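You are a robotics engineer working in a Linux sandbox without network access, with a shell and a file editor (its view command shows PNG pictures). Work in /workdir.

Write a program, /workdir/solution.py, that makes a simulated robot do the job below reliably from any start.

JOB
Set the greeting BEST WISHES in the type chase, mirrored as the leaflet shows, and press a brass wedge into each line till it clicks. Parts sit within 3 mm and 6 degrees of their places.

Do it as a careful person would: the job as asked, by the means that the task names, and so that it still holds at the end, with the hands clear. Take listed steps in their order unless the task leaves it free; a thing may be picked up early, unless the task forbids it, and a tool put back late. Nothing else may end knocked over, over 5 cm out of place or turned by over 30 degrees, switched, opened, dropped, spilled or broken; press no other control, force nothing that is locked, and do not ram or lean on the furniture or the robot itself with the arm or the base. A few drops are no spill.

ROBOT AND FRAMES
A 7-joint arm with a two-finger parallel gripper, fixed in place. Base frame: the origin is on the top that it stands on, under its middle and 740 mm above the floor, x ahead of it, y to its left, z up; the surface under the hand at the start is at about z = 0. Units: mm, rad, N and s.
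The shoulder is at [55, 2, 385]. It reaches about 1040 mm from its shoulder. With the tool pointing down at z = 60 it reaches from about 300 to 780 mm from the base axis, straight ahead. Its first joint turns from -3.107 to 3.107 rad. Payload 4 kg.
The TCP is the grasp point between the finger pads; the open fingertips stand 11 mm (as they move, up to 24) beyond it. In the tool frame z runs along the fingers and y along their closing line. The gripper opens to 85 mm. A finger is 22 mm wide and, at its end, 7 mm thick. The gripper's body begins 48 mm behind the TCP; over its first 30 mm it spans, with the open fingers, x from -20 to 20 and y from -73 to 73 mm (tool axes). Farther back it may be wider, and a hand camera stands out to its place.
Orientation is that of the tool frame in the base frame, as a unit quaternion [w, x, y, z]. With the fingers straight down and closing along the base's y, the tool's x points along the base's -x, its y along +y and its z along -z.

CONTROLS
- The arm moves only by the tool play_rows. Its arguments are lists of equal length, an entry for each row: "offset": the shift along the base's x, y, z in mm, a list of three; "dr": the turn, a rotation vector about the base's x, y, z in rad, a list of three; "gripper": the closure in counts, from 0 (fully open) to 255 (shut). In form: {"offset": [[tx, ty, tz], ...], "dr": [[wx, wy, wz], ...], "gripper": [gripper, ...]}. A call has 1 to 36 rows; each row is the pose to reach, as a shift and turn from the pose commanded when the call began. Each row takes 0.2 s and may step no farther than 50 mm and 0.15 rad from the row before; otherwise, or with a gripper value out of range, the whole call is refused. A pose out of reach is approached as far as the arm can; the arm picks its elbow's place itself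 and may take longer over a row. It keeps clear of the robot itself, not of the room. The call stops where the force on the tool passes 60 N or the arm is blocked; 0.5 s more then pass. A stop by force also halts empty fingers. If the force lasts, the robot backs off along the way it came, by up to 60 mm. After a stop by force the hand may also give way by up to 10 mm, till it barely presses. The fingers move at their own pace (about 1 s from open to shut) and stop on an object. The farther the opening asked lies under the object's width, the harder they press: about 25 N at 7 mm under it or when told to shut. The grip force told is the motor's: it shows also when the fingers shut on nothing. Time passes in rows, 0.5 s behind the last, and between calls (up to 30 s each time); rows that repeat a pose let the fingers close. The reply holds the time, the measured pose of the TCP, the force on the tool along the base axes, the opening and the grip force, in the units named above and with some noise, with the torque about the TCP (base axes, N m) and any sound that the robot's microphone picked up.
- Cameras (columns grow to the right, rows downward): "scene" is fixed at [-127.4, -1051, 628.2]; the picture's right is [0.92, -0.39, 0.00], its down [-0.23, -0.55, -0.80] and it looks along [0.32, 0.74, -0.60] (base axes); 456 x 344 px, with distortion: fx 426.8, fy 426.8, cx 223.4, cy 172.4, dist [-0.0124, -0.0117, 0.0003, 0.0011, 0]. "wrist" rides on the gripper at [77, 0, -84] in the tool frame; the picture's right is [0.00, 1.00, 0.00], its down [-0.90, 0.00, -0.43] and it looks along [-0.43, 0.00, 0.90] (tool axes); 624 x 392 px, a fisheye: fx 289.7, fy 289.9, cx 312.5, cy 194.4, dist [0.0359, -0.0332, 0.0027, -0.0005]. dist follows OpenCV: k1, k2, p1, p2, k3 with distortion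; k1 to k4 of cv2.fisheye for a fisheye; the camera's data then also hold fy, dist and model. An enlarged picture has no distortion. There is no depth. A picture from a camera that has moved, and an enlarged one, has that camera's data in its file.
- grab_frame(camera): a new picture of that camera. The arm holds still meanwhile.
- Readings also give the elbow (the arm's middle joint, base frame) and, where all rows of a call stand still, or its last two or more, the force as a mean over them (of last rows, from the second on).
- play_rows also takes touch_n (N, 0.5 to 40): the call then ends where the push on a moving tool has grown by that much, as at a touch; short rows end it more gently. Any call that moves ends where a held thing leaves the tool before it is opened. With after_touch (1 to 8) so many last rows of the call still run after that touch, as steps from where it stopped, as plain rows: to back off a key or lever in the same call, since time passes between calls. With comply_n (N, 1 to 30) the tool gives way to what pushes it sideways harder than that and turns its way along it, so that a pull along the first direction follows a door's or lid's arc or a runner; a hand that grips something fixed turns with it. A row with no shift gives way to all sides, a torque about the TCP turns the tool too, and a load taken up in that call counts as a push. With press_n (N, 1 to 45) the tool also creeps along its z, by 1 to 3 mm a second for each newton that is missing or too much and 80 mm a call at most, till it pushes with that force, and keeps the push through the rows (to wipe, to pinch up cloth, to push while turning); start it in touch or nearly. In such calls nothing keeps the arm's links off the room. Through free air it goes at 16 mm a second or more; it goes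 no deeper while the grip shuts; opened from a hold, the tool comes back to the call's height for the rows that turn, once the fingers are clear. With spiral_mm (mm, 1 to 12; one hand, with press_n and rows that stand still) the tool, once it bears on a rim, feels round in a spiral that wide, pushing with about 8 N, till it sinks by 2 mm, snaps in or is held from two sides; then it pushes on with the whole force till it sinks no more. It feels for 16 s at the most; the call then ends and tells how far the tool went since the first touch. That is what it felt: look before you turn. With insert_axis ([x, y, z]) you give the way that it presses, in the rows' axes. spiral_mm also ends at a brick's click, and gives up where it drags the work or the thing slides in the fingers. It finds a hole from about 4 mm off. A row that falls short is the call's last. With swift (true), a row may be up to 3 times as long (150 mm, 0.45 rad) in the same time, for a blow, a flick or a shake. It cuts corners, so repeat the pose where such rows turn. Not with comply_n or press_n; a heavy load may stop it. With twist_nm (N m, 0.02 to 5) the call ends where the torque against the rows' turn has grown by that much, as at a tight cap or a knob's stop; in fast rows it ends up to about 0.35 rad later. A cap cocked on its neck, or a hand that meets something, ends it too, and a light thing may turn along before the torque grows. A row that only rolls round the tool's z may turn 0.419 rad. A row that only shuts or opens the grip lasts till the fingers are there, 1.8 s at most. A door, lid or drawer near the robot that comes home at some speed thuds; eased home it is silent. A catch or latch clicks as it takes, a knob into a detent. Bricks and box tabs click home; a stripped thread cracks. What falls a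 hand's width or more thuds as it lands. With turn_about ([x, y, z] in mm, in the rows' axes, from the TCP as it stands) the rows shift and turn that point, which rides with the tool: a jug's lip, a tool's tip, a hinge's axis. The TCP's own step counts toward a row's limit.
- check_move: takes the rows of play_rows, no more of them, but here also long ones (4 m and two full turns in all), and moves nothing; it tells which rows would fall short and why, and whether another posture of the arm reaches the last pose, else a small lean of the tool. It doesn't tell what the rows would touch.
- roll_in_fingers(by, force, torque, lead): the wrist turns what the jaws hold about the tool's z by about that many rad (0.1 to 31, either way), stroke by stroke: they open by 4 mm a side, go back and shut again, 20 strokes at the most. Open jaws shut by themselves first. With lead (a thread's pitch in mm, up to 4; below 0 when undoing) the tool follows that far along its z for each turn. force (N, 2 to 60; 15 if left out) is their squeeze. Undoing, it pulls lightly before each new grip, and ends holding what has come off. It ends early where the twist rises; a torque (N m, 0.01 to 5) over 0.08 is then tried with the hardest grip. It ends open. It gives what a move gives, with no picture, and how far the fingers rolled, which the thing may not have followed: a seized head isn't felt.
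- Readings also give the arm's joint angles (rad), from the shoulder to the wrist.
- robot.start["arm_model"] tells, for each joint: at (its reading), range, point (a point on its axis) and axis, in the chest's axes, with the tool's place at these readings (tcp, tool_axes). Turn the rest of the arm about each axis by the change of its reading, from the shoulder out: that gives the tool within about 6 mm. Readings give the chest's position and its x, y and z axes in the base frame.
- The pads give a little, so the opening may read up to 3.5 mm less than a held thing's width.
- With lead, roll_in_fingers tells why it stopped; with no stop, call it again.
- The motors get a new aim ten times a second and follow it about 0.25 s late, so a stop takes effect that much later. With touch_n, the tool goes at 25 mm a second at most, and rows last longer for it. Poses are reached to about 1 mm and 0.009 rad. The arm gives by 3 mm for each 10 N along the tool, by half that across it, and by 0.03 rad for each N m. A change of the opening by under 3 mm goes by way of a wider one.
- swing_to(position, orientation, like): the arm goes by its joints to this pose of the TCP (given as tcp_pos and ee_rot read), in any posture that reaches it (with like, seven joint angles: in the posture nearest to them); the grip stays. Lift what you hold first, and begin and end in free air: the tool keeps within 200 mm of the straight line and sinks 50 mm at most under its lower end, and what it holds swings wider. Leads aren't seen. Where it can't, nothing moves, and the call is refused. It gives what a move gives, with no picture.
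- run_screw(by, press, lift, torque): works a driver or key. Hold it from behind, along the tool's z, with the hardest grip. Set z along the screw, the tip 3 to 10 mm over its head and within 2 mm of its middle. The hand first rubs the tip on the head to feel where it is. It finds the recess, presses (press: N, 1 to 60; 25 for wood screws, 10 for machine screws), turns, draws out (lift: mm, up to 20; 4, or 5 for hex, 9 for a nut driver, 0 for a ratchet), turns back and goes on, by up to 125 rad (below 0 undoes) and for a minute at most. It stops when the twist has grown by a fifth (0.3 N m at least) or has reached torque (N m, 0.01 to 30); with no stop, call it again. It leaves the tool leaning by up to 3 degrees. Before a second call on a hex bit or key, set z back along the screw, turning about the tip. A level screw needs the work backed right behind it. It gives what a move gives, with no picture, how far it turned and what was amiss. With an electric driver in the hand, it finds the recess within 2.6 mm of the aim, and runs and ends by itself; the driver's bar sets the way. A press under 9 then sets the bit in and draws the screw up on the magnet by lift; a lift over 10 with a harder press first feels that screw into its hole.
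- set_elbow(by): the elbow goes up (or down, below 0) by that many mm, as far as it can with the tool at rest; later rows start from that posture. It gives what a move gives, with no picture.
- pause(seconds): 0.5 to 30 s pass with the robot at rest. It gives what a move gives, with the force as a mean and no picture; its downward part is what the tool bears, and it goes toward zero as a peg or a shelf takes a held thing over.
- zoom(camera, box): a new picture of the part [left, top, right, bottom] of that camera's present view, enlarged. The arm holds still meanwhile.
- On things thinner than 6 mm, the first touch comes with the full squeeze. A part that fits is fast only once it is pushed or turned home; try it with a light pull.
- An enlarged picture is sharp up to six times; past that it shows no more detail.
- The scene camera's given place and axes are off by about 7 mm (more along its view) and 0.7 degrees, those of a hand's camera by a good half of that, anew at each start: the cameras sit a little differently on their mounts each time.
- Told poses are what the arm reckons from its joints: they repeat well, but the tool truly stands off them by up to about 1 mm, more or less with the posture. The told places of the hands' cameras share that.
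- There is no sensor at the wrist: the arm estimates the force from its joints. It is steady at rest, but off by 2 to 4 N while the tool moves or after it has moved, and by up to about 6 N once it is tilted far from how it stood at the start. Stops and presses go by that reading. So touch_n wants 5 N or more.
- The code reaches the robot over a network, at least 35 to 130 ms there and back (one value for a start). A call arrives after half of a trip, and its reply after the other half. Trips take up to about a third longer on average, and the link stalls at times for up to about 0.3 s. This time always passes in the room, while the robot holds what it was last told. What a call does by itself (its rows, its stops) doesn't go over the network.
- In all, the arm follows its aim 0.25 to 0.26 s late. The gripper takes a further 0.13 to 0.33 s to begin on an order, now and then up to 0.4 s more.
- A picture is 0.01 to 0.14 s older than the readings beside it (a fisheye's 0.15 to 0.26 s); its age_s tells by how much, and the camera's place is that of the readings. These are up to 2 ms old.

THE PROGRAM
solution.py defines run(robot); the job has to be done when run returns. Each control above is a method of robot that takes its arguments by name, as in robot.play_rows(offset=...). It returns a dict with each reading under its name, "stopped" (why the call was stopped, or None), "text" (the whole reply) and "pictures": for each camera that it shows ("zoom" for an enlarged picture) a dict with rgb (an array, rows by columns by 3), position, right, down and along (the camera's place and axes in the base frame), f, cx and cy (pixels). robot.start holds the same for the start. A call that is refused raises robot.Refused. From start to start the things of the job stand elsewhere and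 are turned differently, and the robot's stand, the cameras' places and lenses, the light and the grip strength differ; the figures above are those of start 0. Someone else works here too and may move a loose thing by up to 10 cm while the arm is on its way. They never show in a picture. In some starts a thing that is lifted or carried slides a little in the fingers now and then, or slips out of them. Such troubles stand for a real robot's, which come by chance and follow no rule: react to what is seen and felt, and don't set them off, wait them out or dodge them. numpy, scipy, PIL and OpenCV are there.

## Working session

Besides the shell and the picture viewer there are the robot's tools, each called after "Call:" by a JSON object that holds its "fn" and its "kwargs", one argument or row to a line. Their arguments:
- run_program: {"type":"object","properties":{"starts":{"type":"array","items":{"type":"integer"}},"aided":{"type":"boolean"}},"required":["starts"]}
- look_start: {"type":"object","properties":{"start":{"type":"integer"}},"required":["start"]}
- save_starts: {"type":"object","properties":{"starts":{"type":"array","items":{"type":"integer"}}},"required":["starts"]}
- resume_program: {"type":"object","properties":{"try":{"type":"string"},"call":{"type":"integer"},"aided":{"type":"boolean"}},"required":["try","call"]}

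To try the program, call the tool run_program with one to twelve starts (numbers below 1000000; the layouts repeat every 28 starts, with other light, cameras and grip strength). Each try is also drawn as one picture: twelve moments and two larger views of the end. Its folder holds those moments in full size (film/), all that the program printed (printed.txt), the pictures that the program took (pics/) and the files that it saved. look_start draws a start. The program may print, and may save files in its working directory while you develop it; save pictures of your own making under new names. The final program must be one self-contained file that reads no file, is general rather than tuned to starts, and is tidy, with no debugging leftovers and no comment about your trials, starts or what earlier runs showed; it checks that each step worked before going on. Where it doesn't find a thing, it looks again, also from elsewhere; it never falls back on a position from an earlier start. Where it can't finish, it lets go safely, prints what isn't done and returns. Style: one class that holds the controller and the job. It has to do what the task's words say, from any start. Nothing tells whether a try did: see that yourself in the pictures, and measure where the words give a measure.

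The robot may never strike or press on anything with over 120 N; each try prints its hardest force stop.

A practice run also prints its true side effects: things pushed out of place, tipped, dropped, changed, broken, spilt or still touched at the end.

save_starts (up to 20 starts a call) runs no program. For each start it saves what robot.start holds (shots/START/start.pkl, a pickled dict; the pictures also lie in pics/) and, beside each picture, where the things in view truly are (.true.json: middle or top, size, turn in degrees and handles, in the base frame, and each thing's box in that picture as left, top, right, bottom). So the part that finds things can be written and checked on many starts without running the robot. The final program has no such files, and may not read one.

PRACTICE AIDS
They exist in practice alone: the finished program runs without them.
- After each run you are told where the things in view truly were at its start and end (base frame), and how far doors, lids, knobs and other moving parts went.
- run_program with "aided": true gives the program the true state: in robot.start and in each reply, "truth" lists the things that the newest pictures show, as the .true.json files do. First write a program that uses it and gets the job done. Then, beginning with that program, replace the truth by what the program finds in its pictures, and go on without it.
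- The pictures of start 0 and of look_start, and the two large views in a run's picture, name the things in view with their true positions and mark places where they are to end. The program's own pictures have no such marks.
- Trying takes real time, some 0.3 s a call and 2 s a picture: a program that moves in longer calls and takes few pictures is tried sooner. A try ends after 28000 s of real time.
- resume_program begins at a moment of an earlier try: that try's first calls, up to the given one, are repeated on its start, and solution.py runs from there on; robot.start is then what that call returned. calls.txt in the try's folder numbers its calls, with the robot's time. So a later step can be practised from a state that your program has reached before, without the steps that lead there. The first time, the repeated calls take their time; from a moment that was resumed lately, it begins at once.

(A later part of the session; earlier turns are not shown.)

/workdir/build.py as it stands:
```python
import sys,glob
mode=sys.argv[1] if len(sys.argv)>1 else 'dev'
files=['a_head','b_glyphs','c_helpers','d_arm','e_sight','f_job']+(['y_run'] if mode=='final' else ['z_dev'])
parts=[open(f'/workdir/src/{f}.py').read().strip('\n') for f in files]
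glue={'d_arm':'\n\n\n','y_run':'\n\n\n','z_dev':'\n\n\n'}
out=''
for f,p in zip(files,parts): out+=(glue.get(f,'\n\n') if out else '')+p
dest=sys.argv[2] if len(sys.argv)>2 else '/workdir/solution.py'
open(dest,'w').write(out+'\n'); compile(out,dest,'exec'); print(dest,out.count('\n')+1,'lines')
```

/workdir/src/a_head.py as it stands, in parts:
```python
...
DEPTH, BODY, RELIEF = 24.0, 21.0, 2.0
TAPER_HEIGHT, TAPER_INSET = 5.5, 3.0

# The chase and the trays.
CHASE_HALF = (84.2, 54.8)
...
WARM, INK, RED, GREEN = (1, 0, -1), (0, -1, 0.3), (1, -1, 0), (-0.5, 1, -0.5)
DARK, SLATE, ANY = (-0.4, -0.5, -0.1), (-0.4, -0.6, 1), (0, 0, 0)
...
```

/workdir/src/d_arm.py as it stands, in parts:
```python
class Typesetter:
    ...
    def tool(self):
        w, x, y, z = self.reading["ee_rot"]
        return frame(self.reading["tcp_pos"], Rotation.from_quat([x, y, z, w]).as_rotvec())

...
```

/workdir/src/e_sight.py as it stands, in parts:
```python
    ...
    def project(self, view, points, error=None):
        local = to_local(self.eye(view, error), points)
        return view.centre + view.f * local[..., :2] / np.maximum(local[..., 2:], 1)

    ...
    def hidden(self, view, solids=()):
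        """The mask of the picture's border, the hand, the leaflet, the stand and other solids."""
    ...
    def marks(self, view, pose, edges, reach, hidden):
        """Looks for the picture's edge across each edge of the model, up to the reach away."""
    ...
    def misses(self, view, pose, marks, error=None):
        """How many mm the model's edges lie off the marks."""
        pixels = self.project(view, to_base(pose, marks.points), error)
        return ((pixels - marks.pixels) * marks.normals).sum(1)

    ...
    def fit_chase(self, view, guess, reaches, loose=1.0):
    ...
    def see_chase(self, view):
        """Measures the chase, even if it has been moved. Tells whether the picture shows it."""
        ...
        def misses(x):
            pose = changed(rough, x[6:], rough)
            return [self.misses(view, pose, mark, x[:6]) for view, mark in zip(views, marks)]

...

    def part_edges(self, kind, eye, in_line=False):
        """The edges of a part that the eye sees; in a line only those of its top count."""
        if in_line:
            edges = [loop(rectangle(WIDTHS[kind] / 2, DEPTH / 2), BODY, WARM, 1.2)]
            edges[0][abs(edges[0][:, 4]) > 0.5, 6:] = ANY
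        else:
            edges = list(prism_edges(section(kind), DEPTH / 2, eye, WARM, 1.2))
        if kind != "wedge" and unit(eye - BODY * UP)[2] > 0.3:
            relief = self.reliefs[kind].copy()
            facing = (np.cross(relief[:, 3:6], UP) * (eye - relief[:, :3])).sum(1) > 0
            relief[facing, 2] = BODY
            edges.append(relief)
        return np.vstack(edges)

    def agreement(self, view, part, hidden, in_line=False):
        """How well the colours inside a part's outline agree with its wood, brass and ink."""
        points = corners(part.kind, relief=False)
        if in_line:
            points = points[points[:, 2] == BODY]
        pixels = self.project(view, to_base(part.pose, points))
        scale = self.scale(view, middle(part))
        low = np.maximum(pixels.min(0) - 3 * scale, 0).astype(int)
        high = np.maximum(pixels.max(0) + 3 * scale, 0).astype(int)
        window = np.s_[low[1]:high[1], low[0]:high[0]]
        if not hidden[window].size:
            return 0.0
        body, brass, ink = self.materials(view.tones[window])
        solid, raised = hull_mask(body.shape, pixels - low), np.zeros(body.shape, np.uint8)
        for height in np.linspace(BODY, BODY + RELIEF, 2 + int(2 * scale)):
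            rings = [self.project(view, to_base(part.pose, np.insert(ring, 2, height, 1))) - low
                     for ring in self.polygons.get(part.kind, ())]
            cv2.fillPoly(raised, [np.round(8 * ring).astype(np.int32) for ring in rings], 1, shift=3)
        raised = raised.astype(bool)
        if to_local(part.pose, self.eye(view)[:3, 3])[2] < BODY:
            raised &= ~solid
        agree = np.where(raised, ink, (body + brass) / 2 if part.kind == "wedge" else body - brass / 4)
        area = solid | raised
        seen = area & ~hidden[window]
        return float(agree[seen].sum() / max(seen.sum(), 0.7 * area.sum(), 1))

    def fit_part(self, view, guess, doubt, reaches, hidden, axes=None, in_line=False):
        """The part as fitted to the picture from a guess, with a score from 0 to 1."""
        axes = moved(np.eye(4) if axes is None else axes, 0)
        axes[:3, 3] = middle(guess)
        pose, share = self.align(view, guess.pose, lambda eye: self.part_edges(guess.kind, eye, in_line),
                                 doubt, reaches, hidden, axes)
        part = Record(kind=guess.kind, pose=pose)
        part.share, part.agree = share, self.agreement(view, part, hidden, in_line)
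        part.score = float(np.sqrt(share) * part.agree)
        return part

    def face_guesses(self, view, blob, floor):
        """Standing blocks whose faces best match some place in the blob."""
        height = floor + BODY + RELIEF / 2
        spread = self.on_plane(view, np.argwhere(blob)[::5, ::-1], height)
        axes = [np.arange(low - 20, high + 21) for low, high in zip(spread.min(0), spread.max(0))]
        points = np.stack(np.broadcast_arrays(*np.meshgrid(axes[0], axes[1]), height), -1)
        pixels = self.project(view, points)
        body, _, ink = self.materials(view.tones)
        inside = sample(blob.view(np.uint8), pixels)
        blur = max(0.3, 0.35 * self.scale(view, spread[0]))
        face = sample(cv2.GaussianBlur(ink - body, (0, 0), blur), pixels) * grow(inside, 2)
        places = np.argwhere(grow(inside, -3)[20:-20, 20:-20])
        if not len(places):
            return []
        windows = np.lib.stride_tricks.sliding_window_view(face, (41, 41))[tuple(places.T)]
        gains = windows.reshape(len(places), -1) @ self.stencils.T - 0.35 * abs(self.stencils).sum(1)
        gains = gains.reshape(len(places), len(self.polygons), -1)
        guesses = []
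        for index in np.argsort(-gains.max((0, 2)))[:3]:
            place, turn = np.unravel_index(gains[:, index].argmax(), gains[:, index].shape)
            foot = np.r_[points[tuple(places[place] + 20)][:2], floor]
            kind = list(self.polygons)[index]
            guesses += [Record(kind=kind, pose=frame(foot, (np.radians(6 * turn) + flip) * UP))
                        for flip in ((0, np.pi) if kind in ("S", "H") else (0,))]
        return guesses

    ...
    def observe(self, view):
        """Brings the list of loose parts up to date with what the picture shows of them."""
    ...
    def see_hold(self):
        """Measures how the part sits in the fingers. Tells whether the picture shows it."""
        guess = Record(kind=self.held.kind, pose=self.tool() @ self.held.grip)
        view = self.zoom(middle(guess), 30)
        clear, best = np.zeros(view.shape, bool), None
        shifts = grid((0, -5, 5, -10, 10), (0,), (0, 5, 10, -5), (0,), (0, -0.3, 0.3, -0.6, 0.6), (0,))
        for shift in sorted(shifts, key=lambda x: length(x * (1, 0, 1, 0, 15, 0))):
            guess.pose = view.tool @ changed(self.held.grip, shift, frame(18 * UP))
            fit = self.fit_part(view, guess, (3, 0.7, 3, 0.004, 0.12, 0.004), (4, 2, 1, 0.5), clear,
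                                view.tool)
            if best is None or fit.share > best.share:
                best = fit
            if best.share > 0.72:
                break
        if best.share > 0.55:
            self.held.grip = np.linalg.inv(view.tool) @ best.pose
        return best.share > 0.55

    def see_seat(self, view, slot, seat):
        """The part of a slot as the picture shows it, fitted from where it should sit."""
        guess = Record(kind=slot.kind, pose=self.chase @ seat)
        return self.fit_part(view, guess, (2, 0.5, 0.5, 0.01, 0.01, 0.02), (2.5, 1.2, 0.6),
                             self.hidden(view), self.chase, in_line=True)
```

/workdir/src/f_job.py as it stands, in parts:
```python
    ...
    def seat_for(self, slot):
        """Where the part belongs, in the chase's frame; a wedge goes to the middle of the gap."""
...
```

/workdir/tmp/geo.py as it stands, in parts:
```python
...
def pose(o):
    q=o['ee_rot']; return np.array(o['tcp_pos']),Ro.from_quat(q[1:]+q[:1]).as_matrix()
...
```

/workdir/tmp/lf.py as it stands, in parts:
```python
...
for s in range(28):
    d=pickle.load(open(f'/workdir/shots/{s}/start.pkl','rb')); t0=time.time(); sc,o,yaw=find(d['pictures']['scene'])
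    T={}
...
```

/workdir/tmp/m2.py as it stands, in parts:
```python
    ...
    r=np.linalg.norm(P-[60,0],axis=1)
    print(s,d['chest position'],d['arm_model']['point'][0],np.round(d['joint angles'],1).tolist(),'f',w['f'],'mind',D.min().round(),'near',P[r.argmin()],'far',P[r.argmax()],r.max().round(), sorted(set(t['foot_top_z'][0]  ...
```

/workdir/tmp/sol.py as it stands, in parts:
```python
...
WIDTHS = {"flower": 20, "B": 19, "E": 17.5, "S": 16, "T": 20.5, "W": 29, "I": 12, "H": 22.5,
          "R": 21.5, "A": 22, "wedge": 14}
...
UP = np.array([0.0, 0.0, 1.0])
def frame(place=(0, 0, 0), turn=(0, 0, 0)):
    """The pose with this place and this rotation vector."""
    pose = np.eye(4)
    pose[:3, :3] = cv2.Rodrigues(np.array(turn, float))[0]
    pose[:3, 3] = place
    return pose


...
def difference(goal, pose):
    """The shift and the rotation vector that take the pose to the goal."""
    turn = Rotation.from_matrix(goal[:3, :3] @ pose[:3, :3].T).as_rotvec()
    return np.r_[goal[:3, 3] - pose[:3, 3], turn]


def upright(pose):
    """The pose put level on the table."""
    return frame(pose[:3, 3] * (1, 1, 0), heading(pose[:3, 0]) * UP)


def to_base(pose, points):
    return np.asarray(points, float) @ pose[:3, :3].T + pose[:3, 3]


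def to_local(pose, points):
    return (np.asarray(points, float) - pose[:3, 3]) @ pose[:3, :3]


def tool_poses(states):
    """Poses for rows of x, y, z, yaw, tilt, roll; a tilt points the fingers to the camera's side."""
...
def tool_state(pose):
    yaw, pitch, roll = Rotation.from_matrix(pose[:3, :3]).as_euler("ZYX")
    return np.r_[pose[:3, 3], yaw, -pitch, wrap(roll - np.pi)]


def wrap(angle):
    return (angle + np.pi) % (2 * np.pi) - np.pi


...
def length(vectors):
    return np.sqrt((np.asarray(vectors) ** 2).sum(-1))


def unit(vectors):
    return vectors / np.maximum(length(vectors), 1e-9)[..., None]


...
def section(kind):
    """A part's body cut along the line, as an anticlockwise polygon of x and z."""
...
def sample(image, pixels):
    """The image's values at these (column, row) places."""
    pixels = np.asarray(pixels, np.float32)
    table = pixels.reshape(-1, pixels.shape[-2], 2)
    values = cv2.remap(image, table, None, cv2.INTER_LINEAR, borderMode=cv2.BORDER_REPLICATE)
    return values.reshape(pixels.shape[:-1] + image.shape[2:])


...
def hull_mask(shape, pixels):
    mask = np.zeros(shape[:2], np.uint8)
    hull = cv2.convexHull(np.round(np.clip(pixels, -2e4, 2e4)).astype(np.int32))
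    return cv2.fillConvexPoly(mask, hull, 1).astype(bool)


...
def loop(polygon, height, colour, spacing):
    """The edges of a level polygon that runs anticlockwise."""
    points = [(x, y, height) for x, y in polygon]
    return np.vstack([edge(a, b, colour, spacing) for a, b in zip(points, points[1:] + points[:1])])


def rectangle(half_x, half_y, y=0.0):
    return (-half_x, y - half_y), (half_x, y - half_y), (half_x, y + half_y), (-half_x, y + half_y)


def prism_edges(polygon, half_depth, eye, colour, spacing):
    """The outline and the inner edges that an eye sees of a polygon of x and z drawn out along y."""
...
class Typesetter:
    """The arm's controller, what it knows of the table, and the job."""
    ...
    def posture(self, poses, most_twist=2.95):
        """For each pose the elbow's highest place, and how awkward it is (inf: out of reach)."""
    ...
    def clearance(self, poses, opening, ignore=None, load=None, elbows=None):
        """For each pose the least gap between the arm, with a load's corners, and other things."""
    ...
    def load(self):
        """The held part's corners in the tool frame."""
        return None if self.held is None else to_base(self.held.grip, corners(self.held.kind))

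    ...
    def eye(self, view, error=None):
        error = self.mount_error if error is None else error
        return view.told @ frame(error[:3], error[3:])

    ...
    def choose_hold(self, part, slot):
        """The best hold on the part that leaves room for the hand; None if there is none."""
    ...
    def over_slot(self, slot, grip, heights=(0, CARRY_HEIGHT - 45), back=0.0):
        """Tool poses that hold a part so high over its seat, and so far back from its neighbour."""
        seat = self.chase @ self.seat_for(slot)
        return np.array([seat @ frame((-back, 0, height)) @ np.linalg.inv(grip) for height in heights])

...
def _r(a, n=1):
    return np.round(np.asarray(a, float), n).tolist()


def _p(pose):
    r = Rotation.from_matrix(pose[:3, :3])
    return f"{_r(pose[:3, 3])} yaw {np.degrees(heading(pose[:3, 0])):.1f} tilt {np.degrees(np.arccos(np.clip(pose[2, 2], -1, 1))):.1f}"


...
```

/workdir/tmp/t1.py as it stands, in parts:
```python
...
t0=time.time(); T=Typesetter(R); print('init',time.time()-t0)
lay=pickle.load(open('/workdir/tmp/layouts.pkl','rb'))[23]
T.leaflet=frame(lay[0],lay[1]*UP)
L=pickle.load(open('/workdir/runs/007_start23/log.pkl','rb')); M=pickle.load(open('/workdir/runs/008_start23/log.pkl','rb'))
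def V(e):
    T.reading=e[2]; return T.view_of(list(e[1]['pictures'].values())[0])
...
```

```bash
cd /workdir; wc -l src/*; cat > tmp/t2.py <<'E'
exec(open('/workdir/tmp/t1.py').read().split('for e in L[15:30]')[0])
def draw(T,v,parts,rgb,in_line=False):
    im=rgb.copy()
    for p in parts:
        if not p.kind: continue
        e=T.part_edges(p.kind,to_local(p.pose,T.eye(v)[:3,3]),in_line)
        for u in T.project(v,to_base(p.pose,e[:,:3])): cv2.circle(im,tuple(np.round(u*4).astype(int)),4,(0,255,255),-1,cv2.LINE_AA,2)
    return im
e=L[17]; v=V(e); hid=T.hidden(v)
old=T.fit_part; F=[]
def fp(*a,**k):
    r=old(*a,**k); F.append(r); return r
T.fit_part=fp
T.observe(v)
for f in F: print(f.kind,_p(f.pose),f.share,f.agree)
ims=[draw(T,v,F[:1],list(e[1]['pictures'].values())[0]['rgb'])]
for i,e in enumerate(M):
    rgb=list(e[1]['pictures'].values())[0]['rgb']
    if e[0].startswith('hand2') and i>3:
        kind={'b':'B','e':'E','s':'S','t':'T','flower':'flower','brass':'wedge'}[e[0].split()[-1]]
        v=V(e); T.zoom=lambda *a:v
        for yaw in (0,np.pi):
            hand=tool_poses([min(0,WIDTHS[kind]/2-12),0,35,yaw,0,0])[0]
            T.held=Record(kind=kind,grip=np.linalg.inv(hand)); F.clear(); t0=time.time()
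            if abs(wrap(tool_state(v.tool)[3]-yaw-np.pi))>1: continue
            ok=T.see_hold(); d=difference(T.held.grip,np.linalg.inv(hand))
            print(e[0],ok,len(F),_r(d[:3]),_r(np.degrees(d[3:])),round(F[-1].share,2),round(F[-1].agree,2),round(time.time()-t0,2))
            if kind in('B','wedge'): ims.append(draw(T,v,F[-1:],rgb))
            break
    if e[0].startswith('chase') and i>4:
        v=V(e); c0=T.chase; p,sh=T.fit_chase(v,upright(T.chase),(3,1.5,.8)); print('   chase',_p(p),round(sh,2))
        if 'letter b' in e[0] or 'brass' in e[0]:
            h=T.hidden(v); im=rgb.copy(); im[h]=im[h]//2+(60,0,0); ims.append(im)
    if e[0].startswith('set') and i>4:
        T.held=None; v=V(e); slot=T.slots[(i>11)+(i>16)+(i>21)+(i>27)+(i>32)+1]; slot.seat=T.seat_for(slot); c=T.see_chase(v); part=T.see_seat(v,slot,slot.seat); d=difference(np.linalg.inv(T.chase)@part.pose,slot.seat)
        print('   seat',c,slot.kind,_r(d[:3]),_r(np.degrees(d[3:])),round(part.share,2),round(part.agree,2))
        if slot.kind=='wedge': ims.append(draw(T,v,[part],rgb,True))
cv2.imwrite('/workdir/tmp/a.png',cv2.resize(np.vstack([np.hstack(ims[:3]),np.hstack(ims[3:6])]),None,fx=.8,fy=.8,interpolation=cv2.INTER_AREA)[...,::-1])
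E
python3 tmp/t2.py | tail -32
```

```text
   74 src/a_head.py
   38 src/b_glyphs.py
  215 src/c_helpers.py
  315 src/d_arm.py
  477 src/e_sight.py
  484 src/f_job.py
    2 src/y_run.py
  111 src/z_dev.py
 1716 total
init 0.15232205390930176
[ 0.02853203 -0.05303473  0.        ]
0.75 [263.3, -268.2, 0.0] yaw -177.0 tilt 0.0 [264.6, -269.5, -5.8] yaw -176.7 tilt 0.7 0.88 0.15
0.76 [264.7, -266.0, 0.0] yaw -177.0 tilt 0.0 [266.9, -266.1, -5.4] yaw -176.6 tilt 0.7 0.93 0.14
0.74 [265.2, -266.3, 0.0] yaw -177.0 tilt 0.0 [269.7, -267.3, -5.2] yaw -176.7 tilt 0.1 0.93 0.14
True [-1.48, -0.22, -6.27] [0.09, -0.03, -0.04] [266.5, -269.0, -0.0] yaw -176.7 tilt 0.0
True [-1.62, -0.42, -6.49] [0.08, -0.06, 0.1] [266.6, -268.9, 0.2] yaw -176.8 tilt 0.0
I [100.5, -404.3, -0.0] yaw -125.8 tilt 0.0 0.2943926991917473 0.7782116085209733
S [99.3, -403.8, 0.0] yaw -63.8 tilt 0.0 0.1564066265700264 0.5668750814281507
S [100.0, -403.3, 0.0] yaw 115.0 tilt 0.0 0.18556409852996864 0.5584004798675836
E [102.7, -402.2, 0.0] yaw -128.3 tilt 0.0 0.17054341517696828 0.5444984870135601
hand2 letter b True 1 [-1.3, -0.1, 1.2] [-0.0, 0.1, 0.0] 0.76 0.9 0.01
   chase [266.6, -269.1, -0.4] yaw -176.9 tilt 0.0 0.89
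   seat True B [-0.9, 0.3, 0.4] [-0.1, 0.4, -0.1] 0.79 0.81
hand2 letter e True 1 [-0.6, -0.1, 2.0] [-0.1, 0.2, 0.1] 0.75 0.92 0.01
   chase [267.1, -269.0, 0.3] yaw -176.9 tilt 0.0 0.95
   seat True E [-1.8, -0.0, 0.5] [0.0, -0.9, 0.1] 0.81 0.82
hand2 letter s True 1 [-1.0, -0.1, 1.7] [-0.1, 0.2, 0.1] 0.73 0.91 0.01
   chase [267.3, -268.7, 0.3] yaw -176.9 tilt 0.0 0.93
   seat True S [-1.7, 0.1, 0.1] [-0.2, -0.1, 0.6] 0.77 0.82
hand2 letter t True 1 [-0.4, -0.3, 2.0] [-0.2, 0.3, 0.2] 0.75 0.92 0.01
   chase [266.3, -269.2, -0.1] yaw -176.8 tilt 0.0 0.92
   seat True T [0.3, 0.2, 0.6] [-0.1, 0.5, -0.1] 0.73 0.85
hand2 flower True 1 [-0.8, -0.3, 1.8] [-0.0, 0.6, 0.0] 0.74 0.92 0.01
   chase [266.1, -269.0, 0.1] yaw -176.8 tilt 0.0 0.93
   seat True flower [-1.4, -0.0, 0.6] [-0.1, 0.5, 0.2] 0.74 0.88
hand2 brass True 1 [-1.3, -0.1, 3.8] [-0.1, 1.1, 0.1] 0.92 0.99 0.01
   chase [266.2, -268.8, 0.1] yaw -176.8 tilt 0.0 0.94
   seat True wedge [0.3, -0.1, 1.6] [0.0, 1.5, 0.4] 0.92 0.97
```

View /workdir/tmp/a.png

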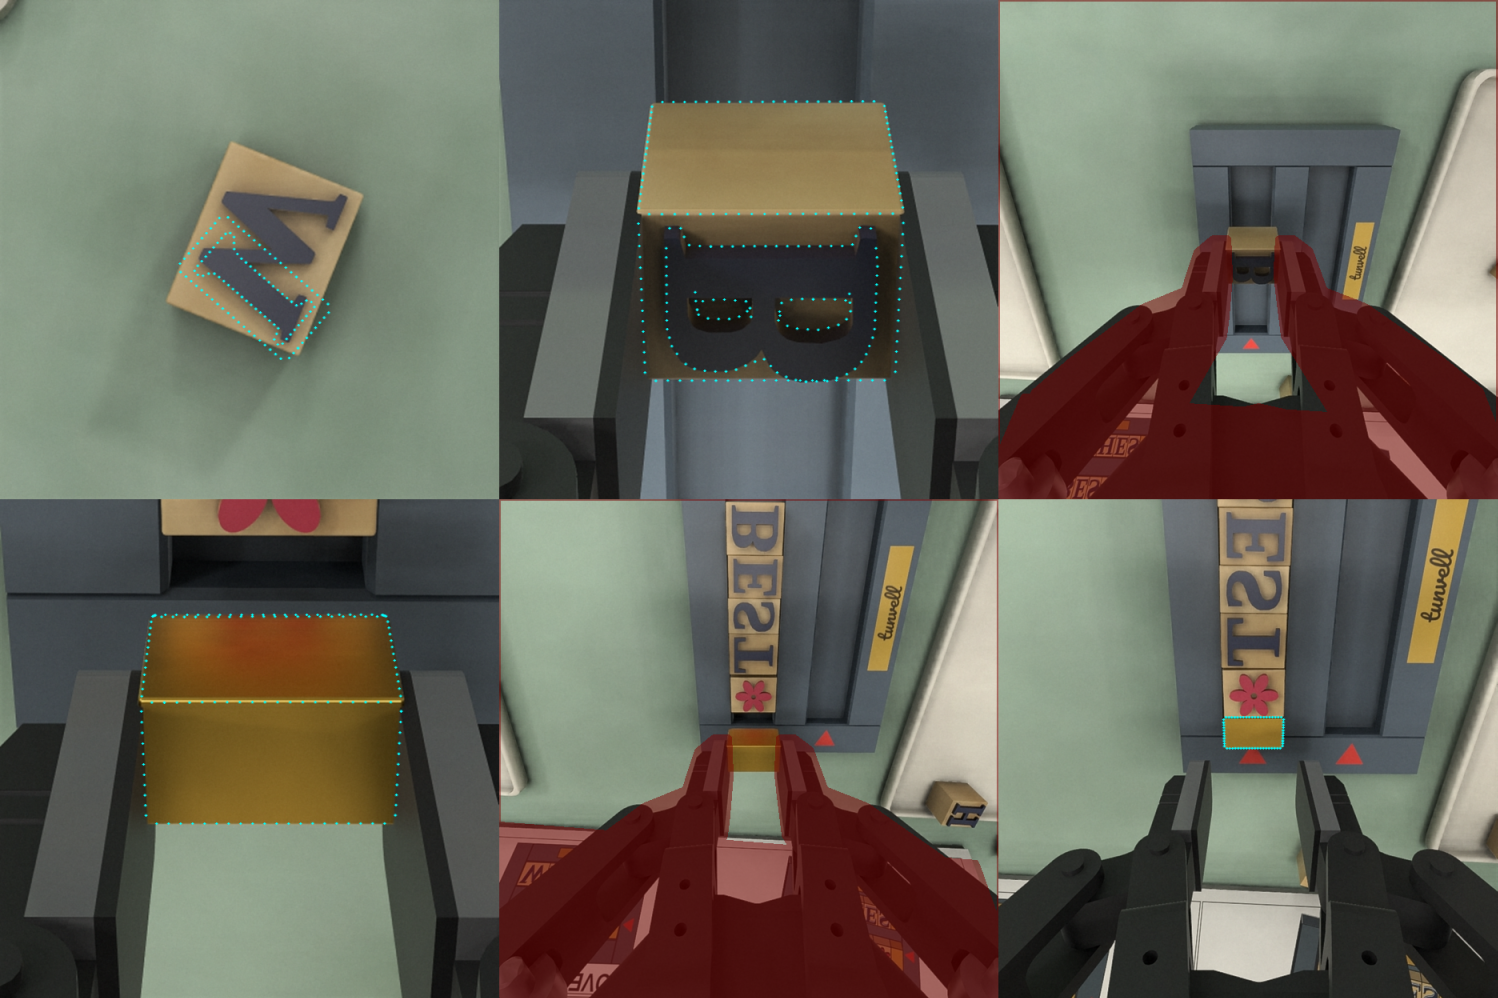

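```bash
cd /workdir; grep -n "go \[" runs/008_start23/printed.txt | grep -E "4[0-9]\.[0-9]\] [0-9.]+ \[|3[0-9]\.[0-9]\] [0-9.]+ \[" | cut -c1-210 | sed 's/ q \[[^]]*\]//' | head -70; tail -1 runs/008_start23/printed.txt | cut -c1-900
```

```text
5:go [398.1, -301.3, 35.0] 10.4 [398.4, -301.1, 34.3] F [-0.6, 0.3, 0.0] w 42.1 0.1 
6:go [398.1, -301.3, 35.0] 11.8 [398.2, -301.2, 34.8] F [-0.9, 0.0, 0.1] w 16.1 0.1 {'mean force': [-0.82, 0.06, -0.05]}
12:go [217.6, -294.3, 42.0] 23.8 [217.8, -294.3, 43.2] F [-0.6, 0.2, 3.0] w 16.1 0.0 
13:go [217.6, -294.3, 42.5] 24.7 [217.8, -294.3, 43.2] F [-0.6, 0.2, 3.1] w 16.1 0.1 
14:go [215.3, -294.5, 42.5] 26.6 [216.1, -294.6, 43.2] F [2.2, 0.4, 2.8] w 16.1 0.0 {'mean force': [2.33, 0.45, 2.71]}
15:go [215.3, -294.5, 42.5] 27.8 [215.6, -294.9, 42.6] F [0.1, 0.5, 1.6] w 29.9 0.1 {'mean force': [0.46, 0.86, 2.07]}
22:go [129.5, -307.0, 35.0] 37.5 [129.8, -307.2, 34.9] F [-0.5, 0.2, 0.0] w 42.1 0.0 
23:go [129.5, -307.0, 35.0] 39.8 [129.7, -307.2, 34.8] F [-0.6, 0.1, 0.0] w 23.9 25.5 {'mean force': [-0.65, 0.09, -0.06]}
28:go [237.7, -293.2, 42.0] 48.1 [237.5, -293.5, 44.6] F [-1.2, 1.6, 8.3] w 23.9 25.5 
29:go [237.7, -293.2, 42.5] 49.0 [237.5, -293.6, 44.6] F [-1.0, 1.4, 6.2] w 23.9 25.5 
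30:go [235.4, -293.3, 42.5] 50.8 [236.6, -293.5, 44.8] F [0.8, 1.3, 5.2] w 23.9 24.9 {'mean force': [0.93, 1.23, 5.19]}
31:go [235.4, -293.3, 42.5] 52.4 [236.5, -293.6, 44.8] F [-1.0, 0.6, -1.1] w 29.9 0.0 {'mean force': [-1.02, 0.69, -0.92]}
37:go [330.8, -582.9, 39.0] 63.9 [330.8, -582.7, 38.6] F [-0.2, 0.1, 0.3] w 42.1 0.1 
38:go [330.8, -582.9, 39.0] 65.9 [330.7, -582.8, 38.7] F [-0.3, 0.4, 0.4] w 23.9 25.5 {'mean force': [-0.22, 0.39, 0.35]}
43:go [256.7, -292.0, 42.0] 75.3 [256.4, -292.2, 44.7] F [-1.8, 1.3, 8.6] w 23.9 25.4 
44:go [256.7, -292.0, 42.5] 76.3 [256.5, -292.3, 44.7] F [-1.7, 0.9, 6.6] w 23.9 25.1 
45:go [254.5, -292.2, 42.5] 78.0 [255.8, -292.3, 44.6] F [0.4, 0.6, 5.8] w 23.9 25.6 {'mean force': [0.47, 0.61, 5.67]}
46:go [254.5, -292.2, 42.5] 79.6 [255.7, -292.1, 44.6] F [-0.8, 0.6, 0.1] w 29.9 0.0 {'mean force': [-0.97, 0.76, 0.44]}
51:go [42.2, -518.4, 35.0] 86.6 [42.0, -517.9, 34.6] F [-0.4, -0.2, 0.3] w 42.1 0.1 
52:go [42.2, -518.4, 35.0] 88.8 [41.9, -517.9, 34.8] F [-0.3, -0.2, 0.7] w 23.9 24.9 {'mean force': [-0.24, -0.13, 0.58]}
57:go [274.8, -290.9, 42.0] 98.4 [274.6, -291.1, 44.8] F [-0.9, 0.7, 8.4] w 23.9 24.9 
58:go [274.8, -290.9, 42.5] 99.3 [274.7, -291.2, 44.8] F [-0.7, 0.7, 8.3] w 23.9 24.7 
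59:go [272.5, -291.1, 42.5] 101.1 [273.8, -291.2, 44.9] F [1.0, 0.2, 5.8] w 23.9 25.2 {'mean force': [1.34, 0.1, 5.79]}
60:go [272.5, -291.1, 42.5] 102.8 [273.7, -291.0, 44.9] F [-0.9, 0.3, 0.2] w 29.9 0.0 {'mean force': [-1.03, 0.22, 0.49]}
68:go [501.7, 14.0, 35.0] 114.9 [501.6, 13.5, 35.0] F [-0.6, 0.9, -0.4] w 42.1 0.1 
69:go [501.7, 14.0, 35.0] 117.0 [501.6, 13.6, 35.1] F [-0.7, 0.6, -0.2] w 23.9 25.1 {'mean force': [-0.48, 0.6, -0.14]}
74:go [290.9, -290.0, 42.0] 126.9 [290.9, -290.1, 45.0] F [-1.3, 0.2, 1.6] w 23.9 25.1 {'stopped': "stopped in row 9: the force on the tool changed by as much as 
75:go [290.9, -290.1, 45.5] 127.9 [290.9, -290.0, 45.1] F [-1.0, 0.0, 1.2] w 23.9 25.1 
76:go [288.6, -290.2, 45.5] 129.6 [288.7, -290.5, 45.1] F [-1.2, 1.2, 0.0] w 23.9 24.9 {'mean force': [-1.16, 1.04, 0.07]}
77:go [288.6, -290.2, 45.5] 131.2 [288.7, -290.5, 45.0] F [-1.2, 0.3, 0.4] w 29.9 0.2 {'mean force': [-1.2, 0.61, 0.18]}
83:go [376.0, -550.3, 39.0] 140.3 [376.3, -549.9, 38.5] F [-0.5, -0.2, -0.8] w 42.1 0.1 
84:go [376.0, -550.3, 39.0] 142.2 [376.3, -550.0, 38.8] F [-0.4, -0.5, -0.6] w 23.9 24.9 {'mean force': [-0.31, -0.34, -0.71]}
90:go [311.0, -288.8, 42.0] 153.8 [310.7, -289.0, 44.8] F [-0.9, 0.2, 7.6] w 23.9 25.0 
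91:go [311.0, -288.8, 42.5] 154.7 [310.8, -289.1, 44.8] F [-0.6, 0.0, 5.5] w 23.9 24.7 
92:go [308.7, -288.9, 42.5] 156.5 [310.2, -289.0, 45.1] F [2.0, -0.1, 5.0] w 23.9 24.8 {'mean force': [1.89, -0.21, 4.89]}
93:go [308.7, -288.9, 42.5] 158.4 [310.1, -288.9, 45.1] F [0.0, -0.3, -0.4] w 29.9 0.2 {'mean force': [0.17, -0.45, -0.09]}
100:go [65.4, -617.0, 35.0] 169.6 [65.0, -616.5, 35.2] F [-1.0, 0.2, 0.3] w 42.1 0.1 
101:go [65.4, -617.0, 35.0] 171.6 [65.1, -616.6, 35.5] F [-1.2, 0.5, 0.9] w 23.9 28.4 {'mean force': [-1.12, 0.38, 0.69]}
106:go [329.8, -287.7, 42.0] 181.2 [330.0, -287.5, 45.5] F [-1.0, 1.7, 8.1] w 23.9 29.1 {'heard': 'snap'}
107:go [329.8, -287.7, 42.0] 182.8 [330.0, -287.5, 45.5] F [0.2, -0.1, 0.2] w 29.9 0.1 {'mean force': [0.24, 0.16, 0.37]}
112:go [331.0, -287.6, 42.0] 189.8 [331.4, -287.5, 55.0] F [-0.7, 0.4, 0.2] w 0.0 32.5 {'stopped': "stopped in row 15: the force on the tool changed by as much as w
126:go [331.0, -287.6, 42.0] 191.8 [331.3, -287.5, 55.0] F [-0.8, 0.3, 0.3] w 0.0 32.0 {'stopped': "stopped in row 7: the force on the tool changed by as much as wa
140:go [331.0, -287.6, 42.0] 194.4 [331.3, -287.6, 54.9] F [-5.0, 5.5, 30.5] w 0.0 31.9 
TRUE [('type chase', [267.0, -269.0, 10.0], -177.0, 0, [0.0, 19.0]), ('flower block', [415.0, -241.0, 12.0], -18.0, 0, [0.0, 23.0]), ('letter b block', [233.0, -294.0, 22.0], -177.0, 0, [10.0, 33.0]), ('letter e block', [351.0, 57.0, 12.0], -128.0, 0, [0.0, 23.0]), ('letter s block', [268.0, -292.0, 22.0], -177.0, 0, [10.0, 33.0]), ('letter t block', [287.0, -291.0, 22.0], -177.0, 0, [10.0, 33.0]), ('flower block', [307.0, -289.0, 22.0], -176.0, 0, [10.0, 33.0]), ('letter w block', [100.0, -411.0, 12.0], 73.0, 0, [0.0, 23.0]), ('letter i block', [280.0, -542.0, 16.0], 153.0, 0, [4.0, 27.0]), ('letter s block',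 [426.0, -559.0, 12.0], -176.0, 0, [0.0, 23.0]), ('letter h block', [389.0, -139.0, 16.0], 179.0, 0, [4.0, 27.0]), ('letter e block', [252.0, -292.0, 22.0], -177.0, 0, [10.0, 33.0]), ('letter s block', [272.0, -106.0, 16.0], -17.0, 0, [4.0, 27.0]), ('brass wedge', [442.0, -66.0, 11.
```

```bash
cd /workdir; cat > tmp/t3.py <<'E'
exec(open('/workdir/tmp/t1.py').read().split('for e in L[15:30]')[0])
zs={'b':34.8,'e':34.7,'s':34.8,'t':35.1,'flower':34.8,'brass':35.5}
for i,e in enumerate(M):
    if e[0].startswith('hand') and i>3:
        k=e[0].split()[-1]; kind={'b':'B','e':'E','s':'S','t':'T','flower':'flower','brass':'wedge'}[k]
        v=V(e); yaw=np.pi if k in 'es' else 0
        hand=tool_poses([min(0,WIDTHS[kind]/2-12),0,zs[k],yaw,0,0])[0]
        g=Record(kind=kind,pose=v.tool@np.linalg.inv(hand)); clear=np.zeros(v.shape,bool)
        f=T.fit_part(v,g,(3,.7,.001,.004,.002,.004),(4,2,1,.5),clear,v.tool)
        eye=to_local(f.pose,T.eye(v)[:3,3]); E=T.part_edges(kind,eye); m=T.marks(v,f.pose,E,0.6,clear); r=T.misses(v,f.pose,m)*-1
        P=m.points; w=WIDTHS[kind]/2; s=np.sign(eye[0]); side=abs(abs(P[:,1])-12)<1e-6; endn=abs(P[:,0]-s*w)<1e-6; endf=abs(P[:,0]+s*w)<1e-6
        gl=(abs(P[:,1])<11)&(abs(P[:,0])<w-.5)&(P[:,2]>20)
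        G={'nearside':side&(P[:,2]<20.9),'topside':side&(P[:,2]>20.9),'bottom':~side&(P[:,2]<6),'inner':~side&endn&(P[:,2]>20.9),'far':~side&endf,'glyph':gl,'glyphouter':gl&(abs(P[:,1])>9)}
        print(e[0],_r(difference(np.linalg.inv(v.tool)@f.pose,np.linalg.inv(hand))[:3],2),{a:round(float(np.median(r[b])),2) for a,b in G.items() if b.any()})
E
python3 tmp/t3.py | tail -12
```

```text
hand letter b [-0.31, -0.15, 0.0] {'nearside': 0.09, 'topside': 0.49, 'bottom': 0.35, 'inner': 0.26, 'far': 0.39, 'glyph': 0.02, 'glyphouter': -0.04}
hand2 letter b [-0.27, -0.17, 0.0] {'nearside': 0.01, 'topside': 0.49, 'bottom': 0.29, 'inner': 0.27, 'far': 0.34, 'glyph': 0.03, 'glyphouter': -0.02}
hand letter e [1.24, -0.35, -0.0] {'nearside': 0.26, 'topside': 0.36, 'bottom': 0.51, 'inner': -0.2, 'far': 0.24, 'glyph': 0.01, 'glyphouter': -0.11}
hand2 letter e [1.09, -0.34, -0.0] {'nearside': 0.01, 'topside': 0.35, 'bottom': 0.25, 'inner': -0.15, 'far': 0.25, 'glyph': 0.04, 'glyphouter': -0.06}
hand letter s [0.47, -0.2, 0.0] {'nearside': 0.37, 'topside': 0.53, 'bottom': 0.46, 'inner': -0.2, 'far': 0.28, 'glyph': 0.04, 'glyphouter': 0.07}
hand2 letter s [0.34, -0.17, -0.0] {'nearside': 0.41, 'topside': 0.57, 'bottom': 0.08, 'inner': -0.07, 'far': -0.05, 'glyph': 0.09, 'glyphouter': 0.1}
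hand letter t [0.86, -0.15, -0.0] {'nearside': 0.0, 'topside': 0.43, 'bottom': 0.35, 'inner': 0.22, 'far': 0.36, 'glyph': 0.03, 'glyphouter': -0.18}
hand2 letter t [0.89, -0.11, -0.0] {'nearside': -0.02, 'topside': 0.52, 'bottom': 0.28, 'inner': 0.25, 'far': 0.29, 'glyph': 0.06, 'glyphouter': -0.09}
hand flower [0.38, -0.18, 0.0] {'nearside': 0.1, 'topside': 0.51, 'bottom': 0.39, 'inner': 0.05, 'far': 0.34, 'glyph': 0.03, 'glyphouter': 0.05}
hand2 flower [0.26, -0.15, -0.0] {'nearside': -0.02, 'topside': 0.34, 'bottom': 0.14, 'inner': 0.17, 'far': 0.48, 'glyph': 0.05, 'glyphouter': 0.1}
hand brass [0.26, -0.11, -0.0] {'nearside': 0.15, 'topside': 0.31, 'bottom': -0.15, 'inner': 0.11}
hand2 brass [0.51, 0.14, -0.0] {'nearside': -0.06, 'topside': 0.12, 'bottom': 0.02, 'inner': 0.21, 'far': 0.37}
```

```bash
cd /workdir; python3 - <<'E'
s=open('/workdir/src/e_sight.py').read()
s=s.replace('''        if in_line:
            edges = [loop(rectangle(WIDTHS[kind] / 2, DEPTH / 2), BODY, WARM, 1.2)]
            edges[0][abs(edges[0][:, 4]) > 0.5, 6:] = ANY
        else:
            edges = list(prism_edges(section(kind), DEPTH / 2, eye, WARM, 1.2))
''','''        inset = ROUNDING[kind == "wedge"]
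        if in_line:
            edges = [loop(rectangle(WIDTHS[kind] / 2, DEPTH / 2 - inset), BODY - inset, WARM, 1.2)]
            edges[0][abs(edges[0][:, 4]) > 0.5, 6:] = ANY
        else:
            body = [(x - np.copysign(inset, x), np.clip(z, inset, BODY - inset)) for x, z in section(kind)]
            edges = list(prism_edges(body, DEPTH / 2 - inset, eye, WARM, 1.2))
''')
s=s.replace('''        inside = sample(blob.view(np.uint8), pixels)
''','''        inside = sample(hull_mask(blob.shape, np.argwhere(blob)[:, ::-1]).view(np.uint8), pixels)
''')
open('/workdir/src/e_sight.py','w').write(s)
s=open('/workdir/src/a_head.py').read()
s=s.replace('''TAPER_HEIGHT, TAPER_INSET = 5.5, 3.0
''','''TAPER_HEIGHT, TAPER_INSET = 5.5, 3.0
ROUNDING = (0.25, 0.3)  # how much rounded edges take off the outline of a block and of a wedge
''')
open('/workdir/src/a_head.py','w').write(s)
E
python3 build.py dev tmp/sol.py; python3 tmp/t2.py | tail -19;  python3 tmp/t1.py | tail -22 | sed 's/np.float64//g' | cut -c1-150
```

```text
tmp/sol.py 1721 lines
R [98.5, -408.8, 0.0] yaw 54.5 tilt 0.0 0.26589585446436675 0.7009906967831007
hand2 letter b True 1 [-0.1, -0.2, -0.2] [0.0, 0.4, -0.0] 0.78 0.88 0.02
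   chase [266.6, -269.1, -0.4] yaw -176.9 tilt 0.0 0.89
   seat True B [-1.0, 0.3, 0.2] [-0.1, 0.4, 0.2] 0.74 0.81
hand2 letter e True 1 [0.9, -0.2, 0.3] [-0.1, 0.5, 0.1] 0.78 0.91 0.01
   chase [267.1, -269.0, 0.3] yaw -176.9 tilt 0.0 0.95
   seat True E [-1.7, 0.0, 0.1] [-0.0, -0.7, 0.1] 0.74 0.84
hand2 letter s True 1 [-0.1, -0.1, 0.7] [-0.1, 0.4, 0.1] 0.74 0.91 0.01
   chase [267.3, -268.7, 0.3] yaw -176.9 tilt 0.0 0.93
   seat True S [-1.6, 0.1, -0.2] [-0.1, 0.0, 0.4] 0.73 0.82
hand2 letter t True 1 [1.2, -0.3, -0.2] [-0.1, 0.3, 0.1] 0.79 0.89 0.01
   chase [266.3, -269.2, -0.1] yaw -176.8 tilt 0.0 0.92
   seat True T [0.1, 0.2, 0.3] [-0.1, 0.6, -0.2] 0.68 0.85
hand2 flower True 1 [0.7, -0.3, -0.4] [-0.0, 0.6, 0.1] 0.77 0.89 0.02
   chase [266.1, -269.0, 0.1] yaw -176.8 tilt 0.0 0.93
   seat True flower [-1.6, -0.0, 0.5] [-0.1, 0.7, 0.4] 0.69 0.88
hand2 brass True 1 [1.4, -0.1, -0.3] [-0.0, 1.2, 0.1] 0.92 0.93 0.01
   chase [266.2, -268.8, 0.1] yaw -176.8 tilt 0.0 0.94
   seat True wedge [-0.2, -0.4, 1.2] [0.2, 1.8, 0.2] 0.88 0.96
letter s block[39.0, -516.0, 12.0]144.0 [('S', '[39.0, -515.3, 0.2] yaw 144.0 tilt 0.0', (0.77), 0.9)] 0.18
brass wedge[65.0, -622.0, 11.0]-95.0 [('wedge', '[65.2, -621.6, 0.6] yaw 84.0 tilt 0.0', (0.6), 0.97)] 0.11
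letter w block[100.0, -411.0, 12.0]73.0 [('W', '[99.3, -411.0, 0.3] yaw 73.0 tilt 0.0', (0.75), 0.92)] 0.1
letter b block[128.0, -309.0, 12.0]-128.0 [('B', '[128.3, -308.1, 0.5] yaw -128.6 tilt 0.1', (0.86), 0.78)] 0.12
letter r block[246.0, -500.0, 16.0]-83.0 [('R', '[246.1, -499.9, 0.4] yaw -83.5 tilt 0.0', (0.72), 0.92)] 0.12
letter i block[280.0, -542.0, 16.0]153.0 [('I', '[280.0, -541.3, 0.3] yaw -27.9 tilt 0.0', (0.67), 0.93)] 0.1
letter e block[328.0, -584.0, 16.0]-158.0 [('E', '[328.5, -583.4, 0.4] yaw -158.2 tilt 0.0', (0.73), 0.91)] 0.11
flower block[377.0, -552.0, 16.0]-59.0 [('flower', '[376.7, -551.4, 0.4] yaw 120.2 tilt 0.0', (0.63), 0.96), ('S', '[425.0, -559.1, 0.3] yaw -176.5 ti
letter s block[426.0, -559.0, 12.0]-176.0 [('S', '[425.5, -559.5, 0.4] yaw -176.3 tilt 0.1', (0.76), 0.82)] 0.12
flower block[400.0, -302.0, 12.0]-19.0 [('flower', '[399.3, -302.1, 0.4] yaw 161.4 tilt 0.0', (0.75), 0.92)] 0.11
letter s block[272.0, -106.0, 16.0]-17.0 [('S', '[270.3, -104.4, 0.6] yaw -17.4 tilt 0.1', (0.75), 0.9), ('R', '[246.1, -46.7, 0.2] yaw 87.7 tilt 0.0'
letter h block[389.0, -139.0, 16.0]179.0 [('H', '[389.4, -138.6, 0.4] yaw 179.2 tilt 0.0', (0.69), 0.92)] 0.11
brass wedge[442.0, -66.0, 11.0]-76.0 [('wedge', '[441.8, -65.8, 0.3] yaw 103.6 tilt 0.1', (0.79), 0.88)] 0.12
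letter t block[502.0, 12.0, 12.0]-80.0 [('T', '[501.7, 11.6, 0.3] yaw -80.2 tilt 0.1', (0.75), 0.84)] 0.12
letter e block[351.0, 57.0, 12.0]-128.0 [('E', '[350.3, 57.7, 0.5] yaw -129.2 tilt 0.1', (0.85), 0.76)] 0.14
pre flower [] 0.08
pre letter b [('B', '[127.9, -308.7, 0.7] yaw -128.3 tilt 0.0', (0.83), 0.87)] 0.11
pre letter e [('E', '[326.8, -584.4, 1.1] yaw -157.8 tilt 0.1', (0.7), 0.9)] 0.11
pre letter s [('S', '[38.8, -515.5, 0.5] yaw 143.6 tilt 0.1', (0.8), 0.86)] 0.12
pre letter t [('T', '[501.9, 11.3, 0.6] yaw -80.0 tilt 0.1', (0.8), 0.85)] 0.11
pre flower [('flower', '[376.5, -550.7, 1.2] yaw -59.4 tilt 0.1', (0.65), 0.92), ('S', '[425.6, -559.4, 0.1] yaw -177.9 tilt 0.0', (0.73), 0.86)] 0.19
pre brass [('wedge', '[65.1, -622.3, 1.3] yaw 85.3 tilt 0.0', (0.9), 0.89)] 0.12
```

```bash
cd /workdir; python3 - <<'E'
s=open('/workdir/src/e_sight.py').read()
a=s.index('    def part_edges'); b=s.index('        if kind != "wedge" and unit(eye')
s=s[:a]+'''    def part_edges(self, kind, eye, where="loose"):
        """The edges that the eye sees of a loose, a held or a set part; of a set one only its top."""
        if where == "set":
            edges = [loop(rectangle(WIDTHS[kind] / 2, DEPTH / 2), BODY, WARM, 1.2)]
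            edges[0][abs(edges[0][:, 4]) > 0.5, 6:] = ANY
        else:
            inset = SHADED_RIM if where == "held" else 0.0
            body = [(x - np.copysign(inset, x), np.clip(z, inset, BODY - inset)) for x, z in section(kind)]
            edges = list(prism_edges(body, DEPTH / 2 - inset, eye, WARM, 1.2))
'''+s[b:]
s=s.replace('def agreement(self, view, part, hidden, in_line=False):','def agreement(self, view, part, hidden, where="loose"):').replace('        if in_line:\n','        if where == "set":\n')
s=s.replace('axes=None, in_line=False):','axes=None, where="loose"):').replace('eye, in_line)','eye, where)').replace('hidden, in_line)','hidden, where)').replace('in_line=True','"set"')
s=s.replace('''                                view.tool)
            if best is None''','''                                view.tool, "held")
            if best is None''')
s=s.replace("if best.share > 0.72:","if best.share > 0.68:")
open('/workdir/src/e_sight.py','w').write(s)
s=open('/workdir/src/a_head.py').read()
s=s.replace('''ROUNDING = (0.25, 0.3)  # how much rounded edges take off the outline of a block and of a wedge
''','''SHADED_RIM = 0.25  # of a held part: it is lost in the shade between the fingers
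''')
open('/workdir/src/a_head.py','w').write(s)
E
python3 build.py dev tmp/sol.py
cat > tmp/feas.py <<'E'
import sys,pickle,time,numpy as np,cv2
sys.path.insert(0,'/workdir/tmp')
from sol import *
from sol import _p,_r
lay=pickle.load(open('/workdir/tmp/layouts.pkl','rb'))
def kind(n): return 'wedge' if 'wedge' in n else 'flower' if 'flower' in n else n.split()[1].upper()
for s in range(28):
    class R:
        Refused=KeyError
        start=pickle.load(open(f'/workdir/shots/{s}/start.pkl','rb'))
    T=Typesetter(R); o,yaw,th=lay[s]; T.leaflet=frame(o,yaw*UP); T.leaflet_margin=6
    T.ground[:]=0
    for t in th:
        if 'chase' in t['name']: T.chase=frame(np.r_[t['centre'][:2],0],np.radians(t['yaw'])*UP)
        elif 'block' in t['name'] or 'wedge' in t['name']: T.parts.append(Record(kind=kind(t['name']),pose=frame(np.r_[t['centre'][:2],t['foot_top_z'][0]],np.radians(t['yaw'])*UP),score=1))
    out=[]; t0=time.time()
    for p in T.parts:
        slot=[q for q in T.slots if q.kind==p.kind][0]
        h=T.choose_hold(p,slot)
        if h is None: out.append((p.kind,'NONE',_r(p.pose[:2,3],0)))
        elif h.cost>2.5: out.append((p.kind,round(h.cost,1),_r(np.degrees(tool_state(h.pose)[4]),0),round(h.opening-h.width),round(length(p.pose[:2,3]-(60,0)))))
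    bad=[]
    for slot in T.slots:
        for yaw in (0,np.pi):
            grip=np.linalg.inv(tool_poses([0,0,35,yaw,0,0])[0]); P=T.over_slot(slot,grip)
            if not np.isfinite(T.posture(P)[1]).all() or T.clearance(P,30).min()<=0: bad.append((slot.number,round(yaw)))
    print(s,len(T.parts),'chase r',round(length(T.chase[:2,3]-(60,0))),str(out).replace('np.float64',''),'bad',len(bad),round(time.time()-t0,1))
E
python3 tmp/feas.py
```

```text
tmp/sol.py 1721 lines
0 14 chase r 411 [('flower', (5.4), -30.0, 16, 204), ('E', (4.5), 10.0, 16, 739)] bad 0 0.7
1 14 chase r 490 [('W', (4.6), 10.0, 16, 747), ('E', (4.8), 20.0, 16, 222), ('S', (6.2), -30.0, 20, 834)] bad 0 0.8
2 14 chase r 435 [('B', (5.2), -20.0, 16, 767), ('I', (4.6), 10.0, 16, 750), ('wedge', (4.9), 30.0, 16, 236)] bad 0 0.7
3 14 chase r 542 [('B', 'NONE', [525.0, -727.0]), ('E', (5.4), 10.0, 20, 535), ('wedge', (4.5), 10.0, 16, 739)] bad 0 1.5Traceback (most recent call last):
  File "/workdir/tmp/feas.py", line 18, in <module>
    slot=[q for q in T.slots if q.kind==p.kind][0]
         ~~~~~~~~~~~~~~~~~~~~~~~~~~~~~~~~~~~~~~^^^
IndexError: list index out of range
```

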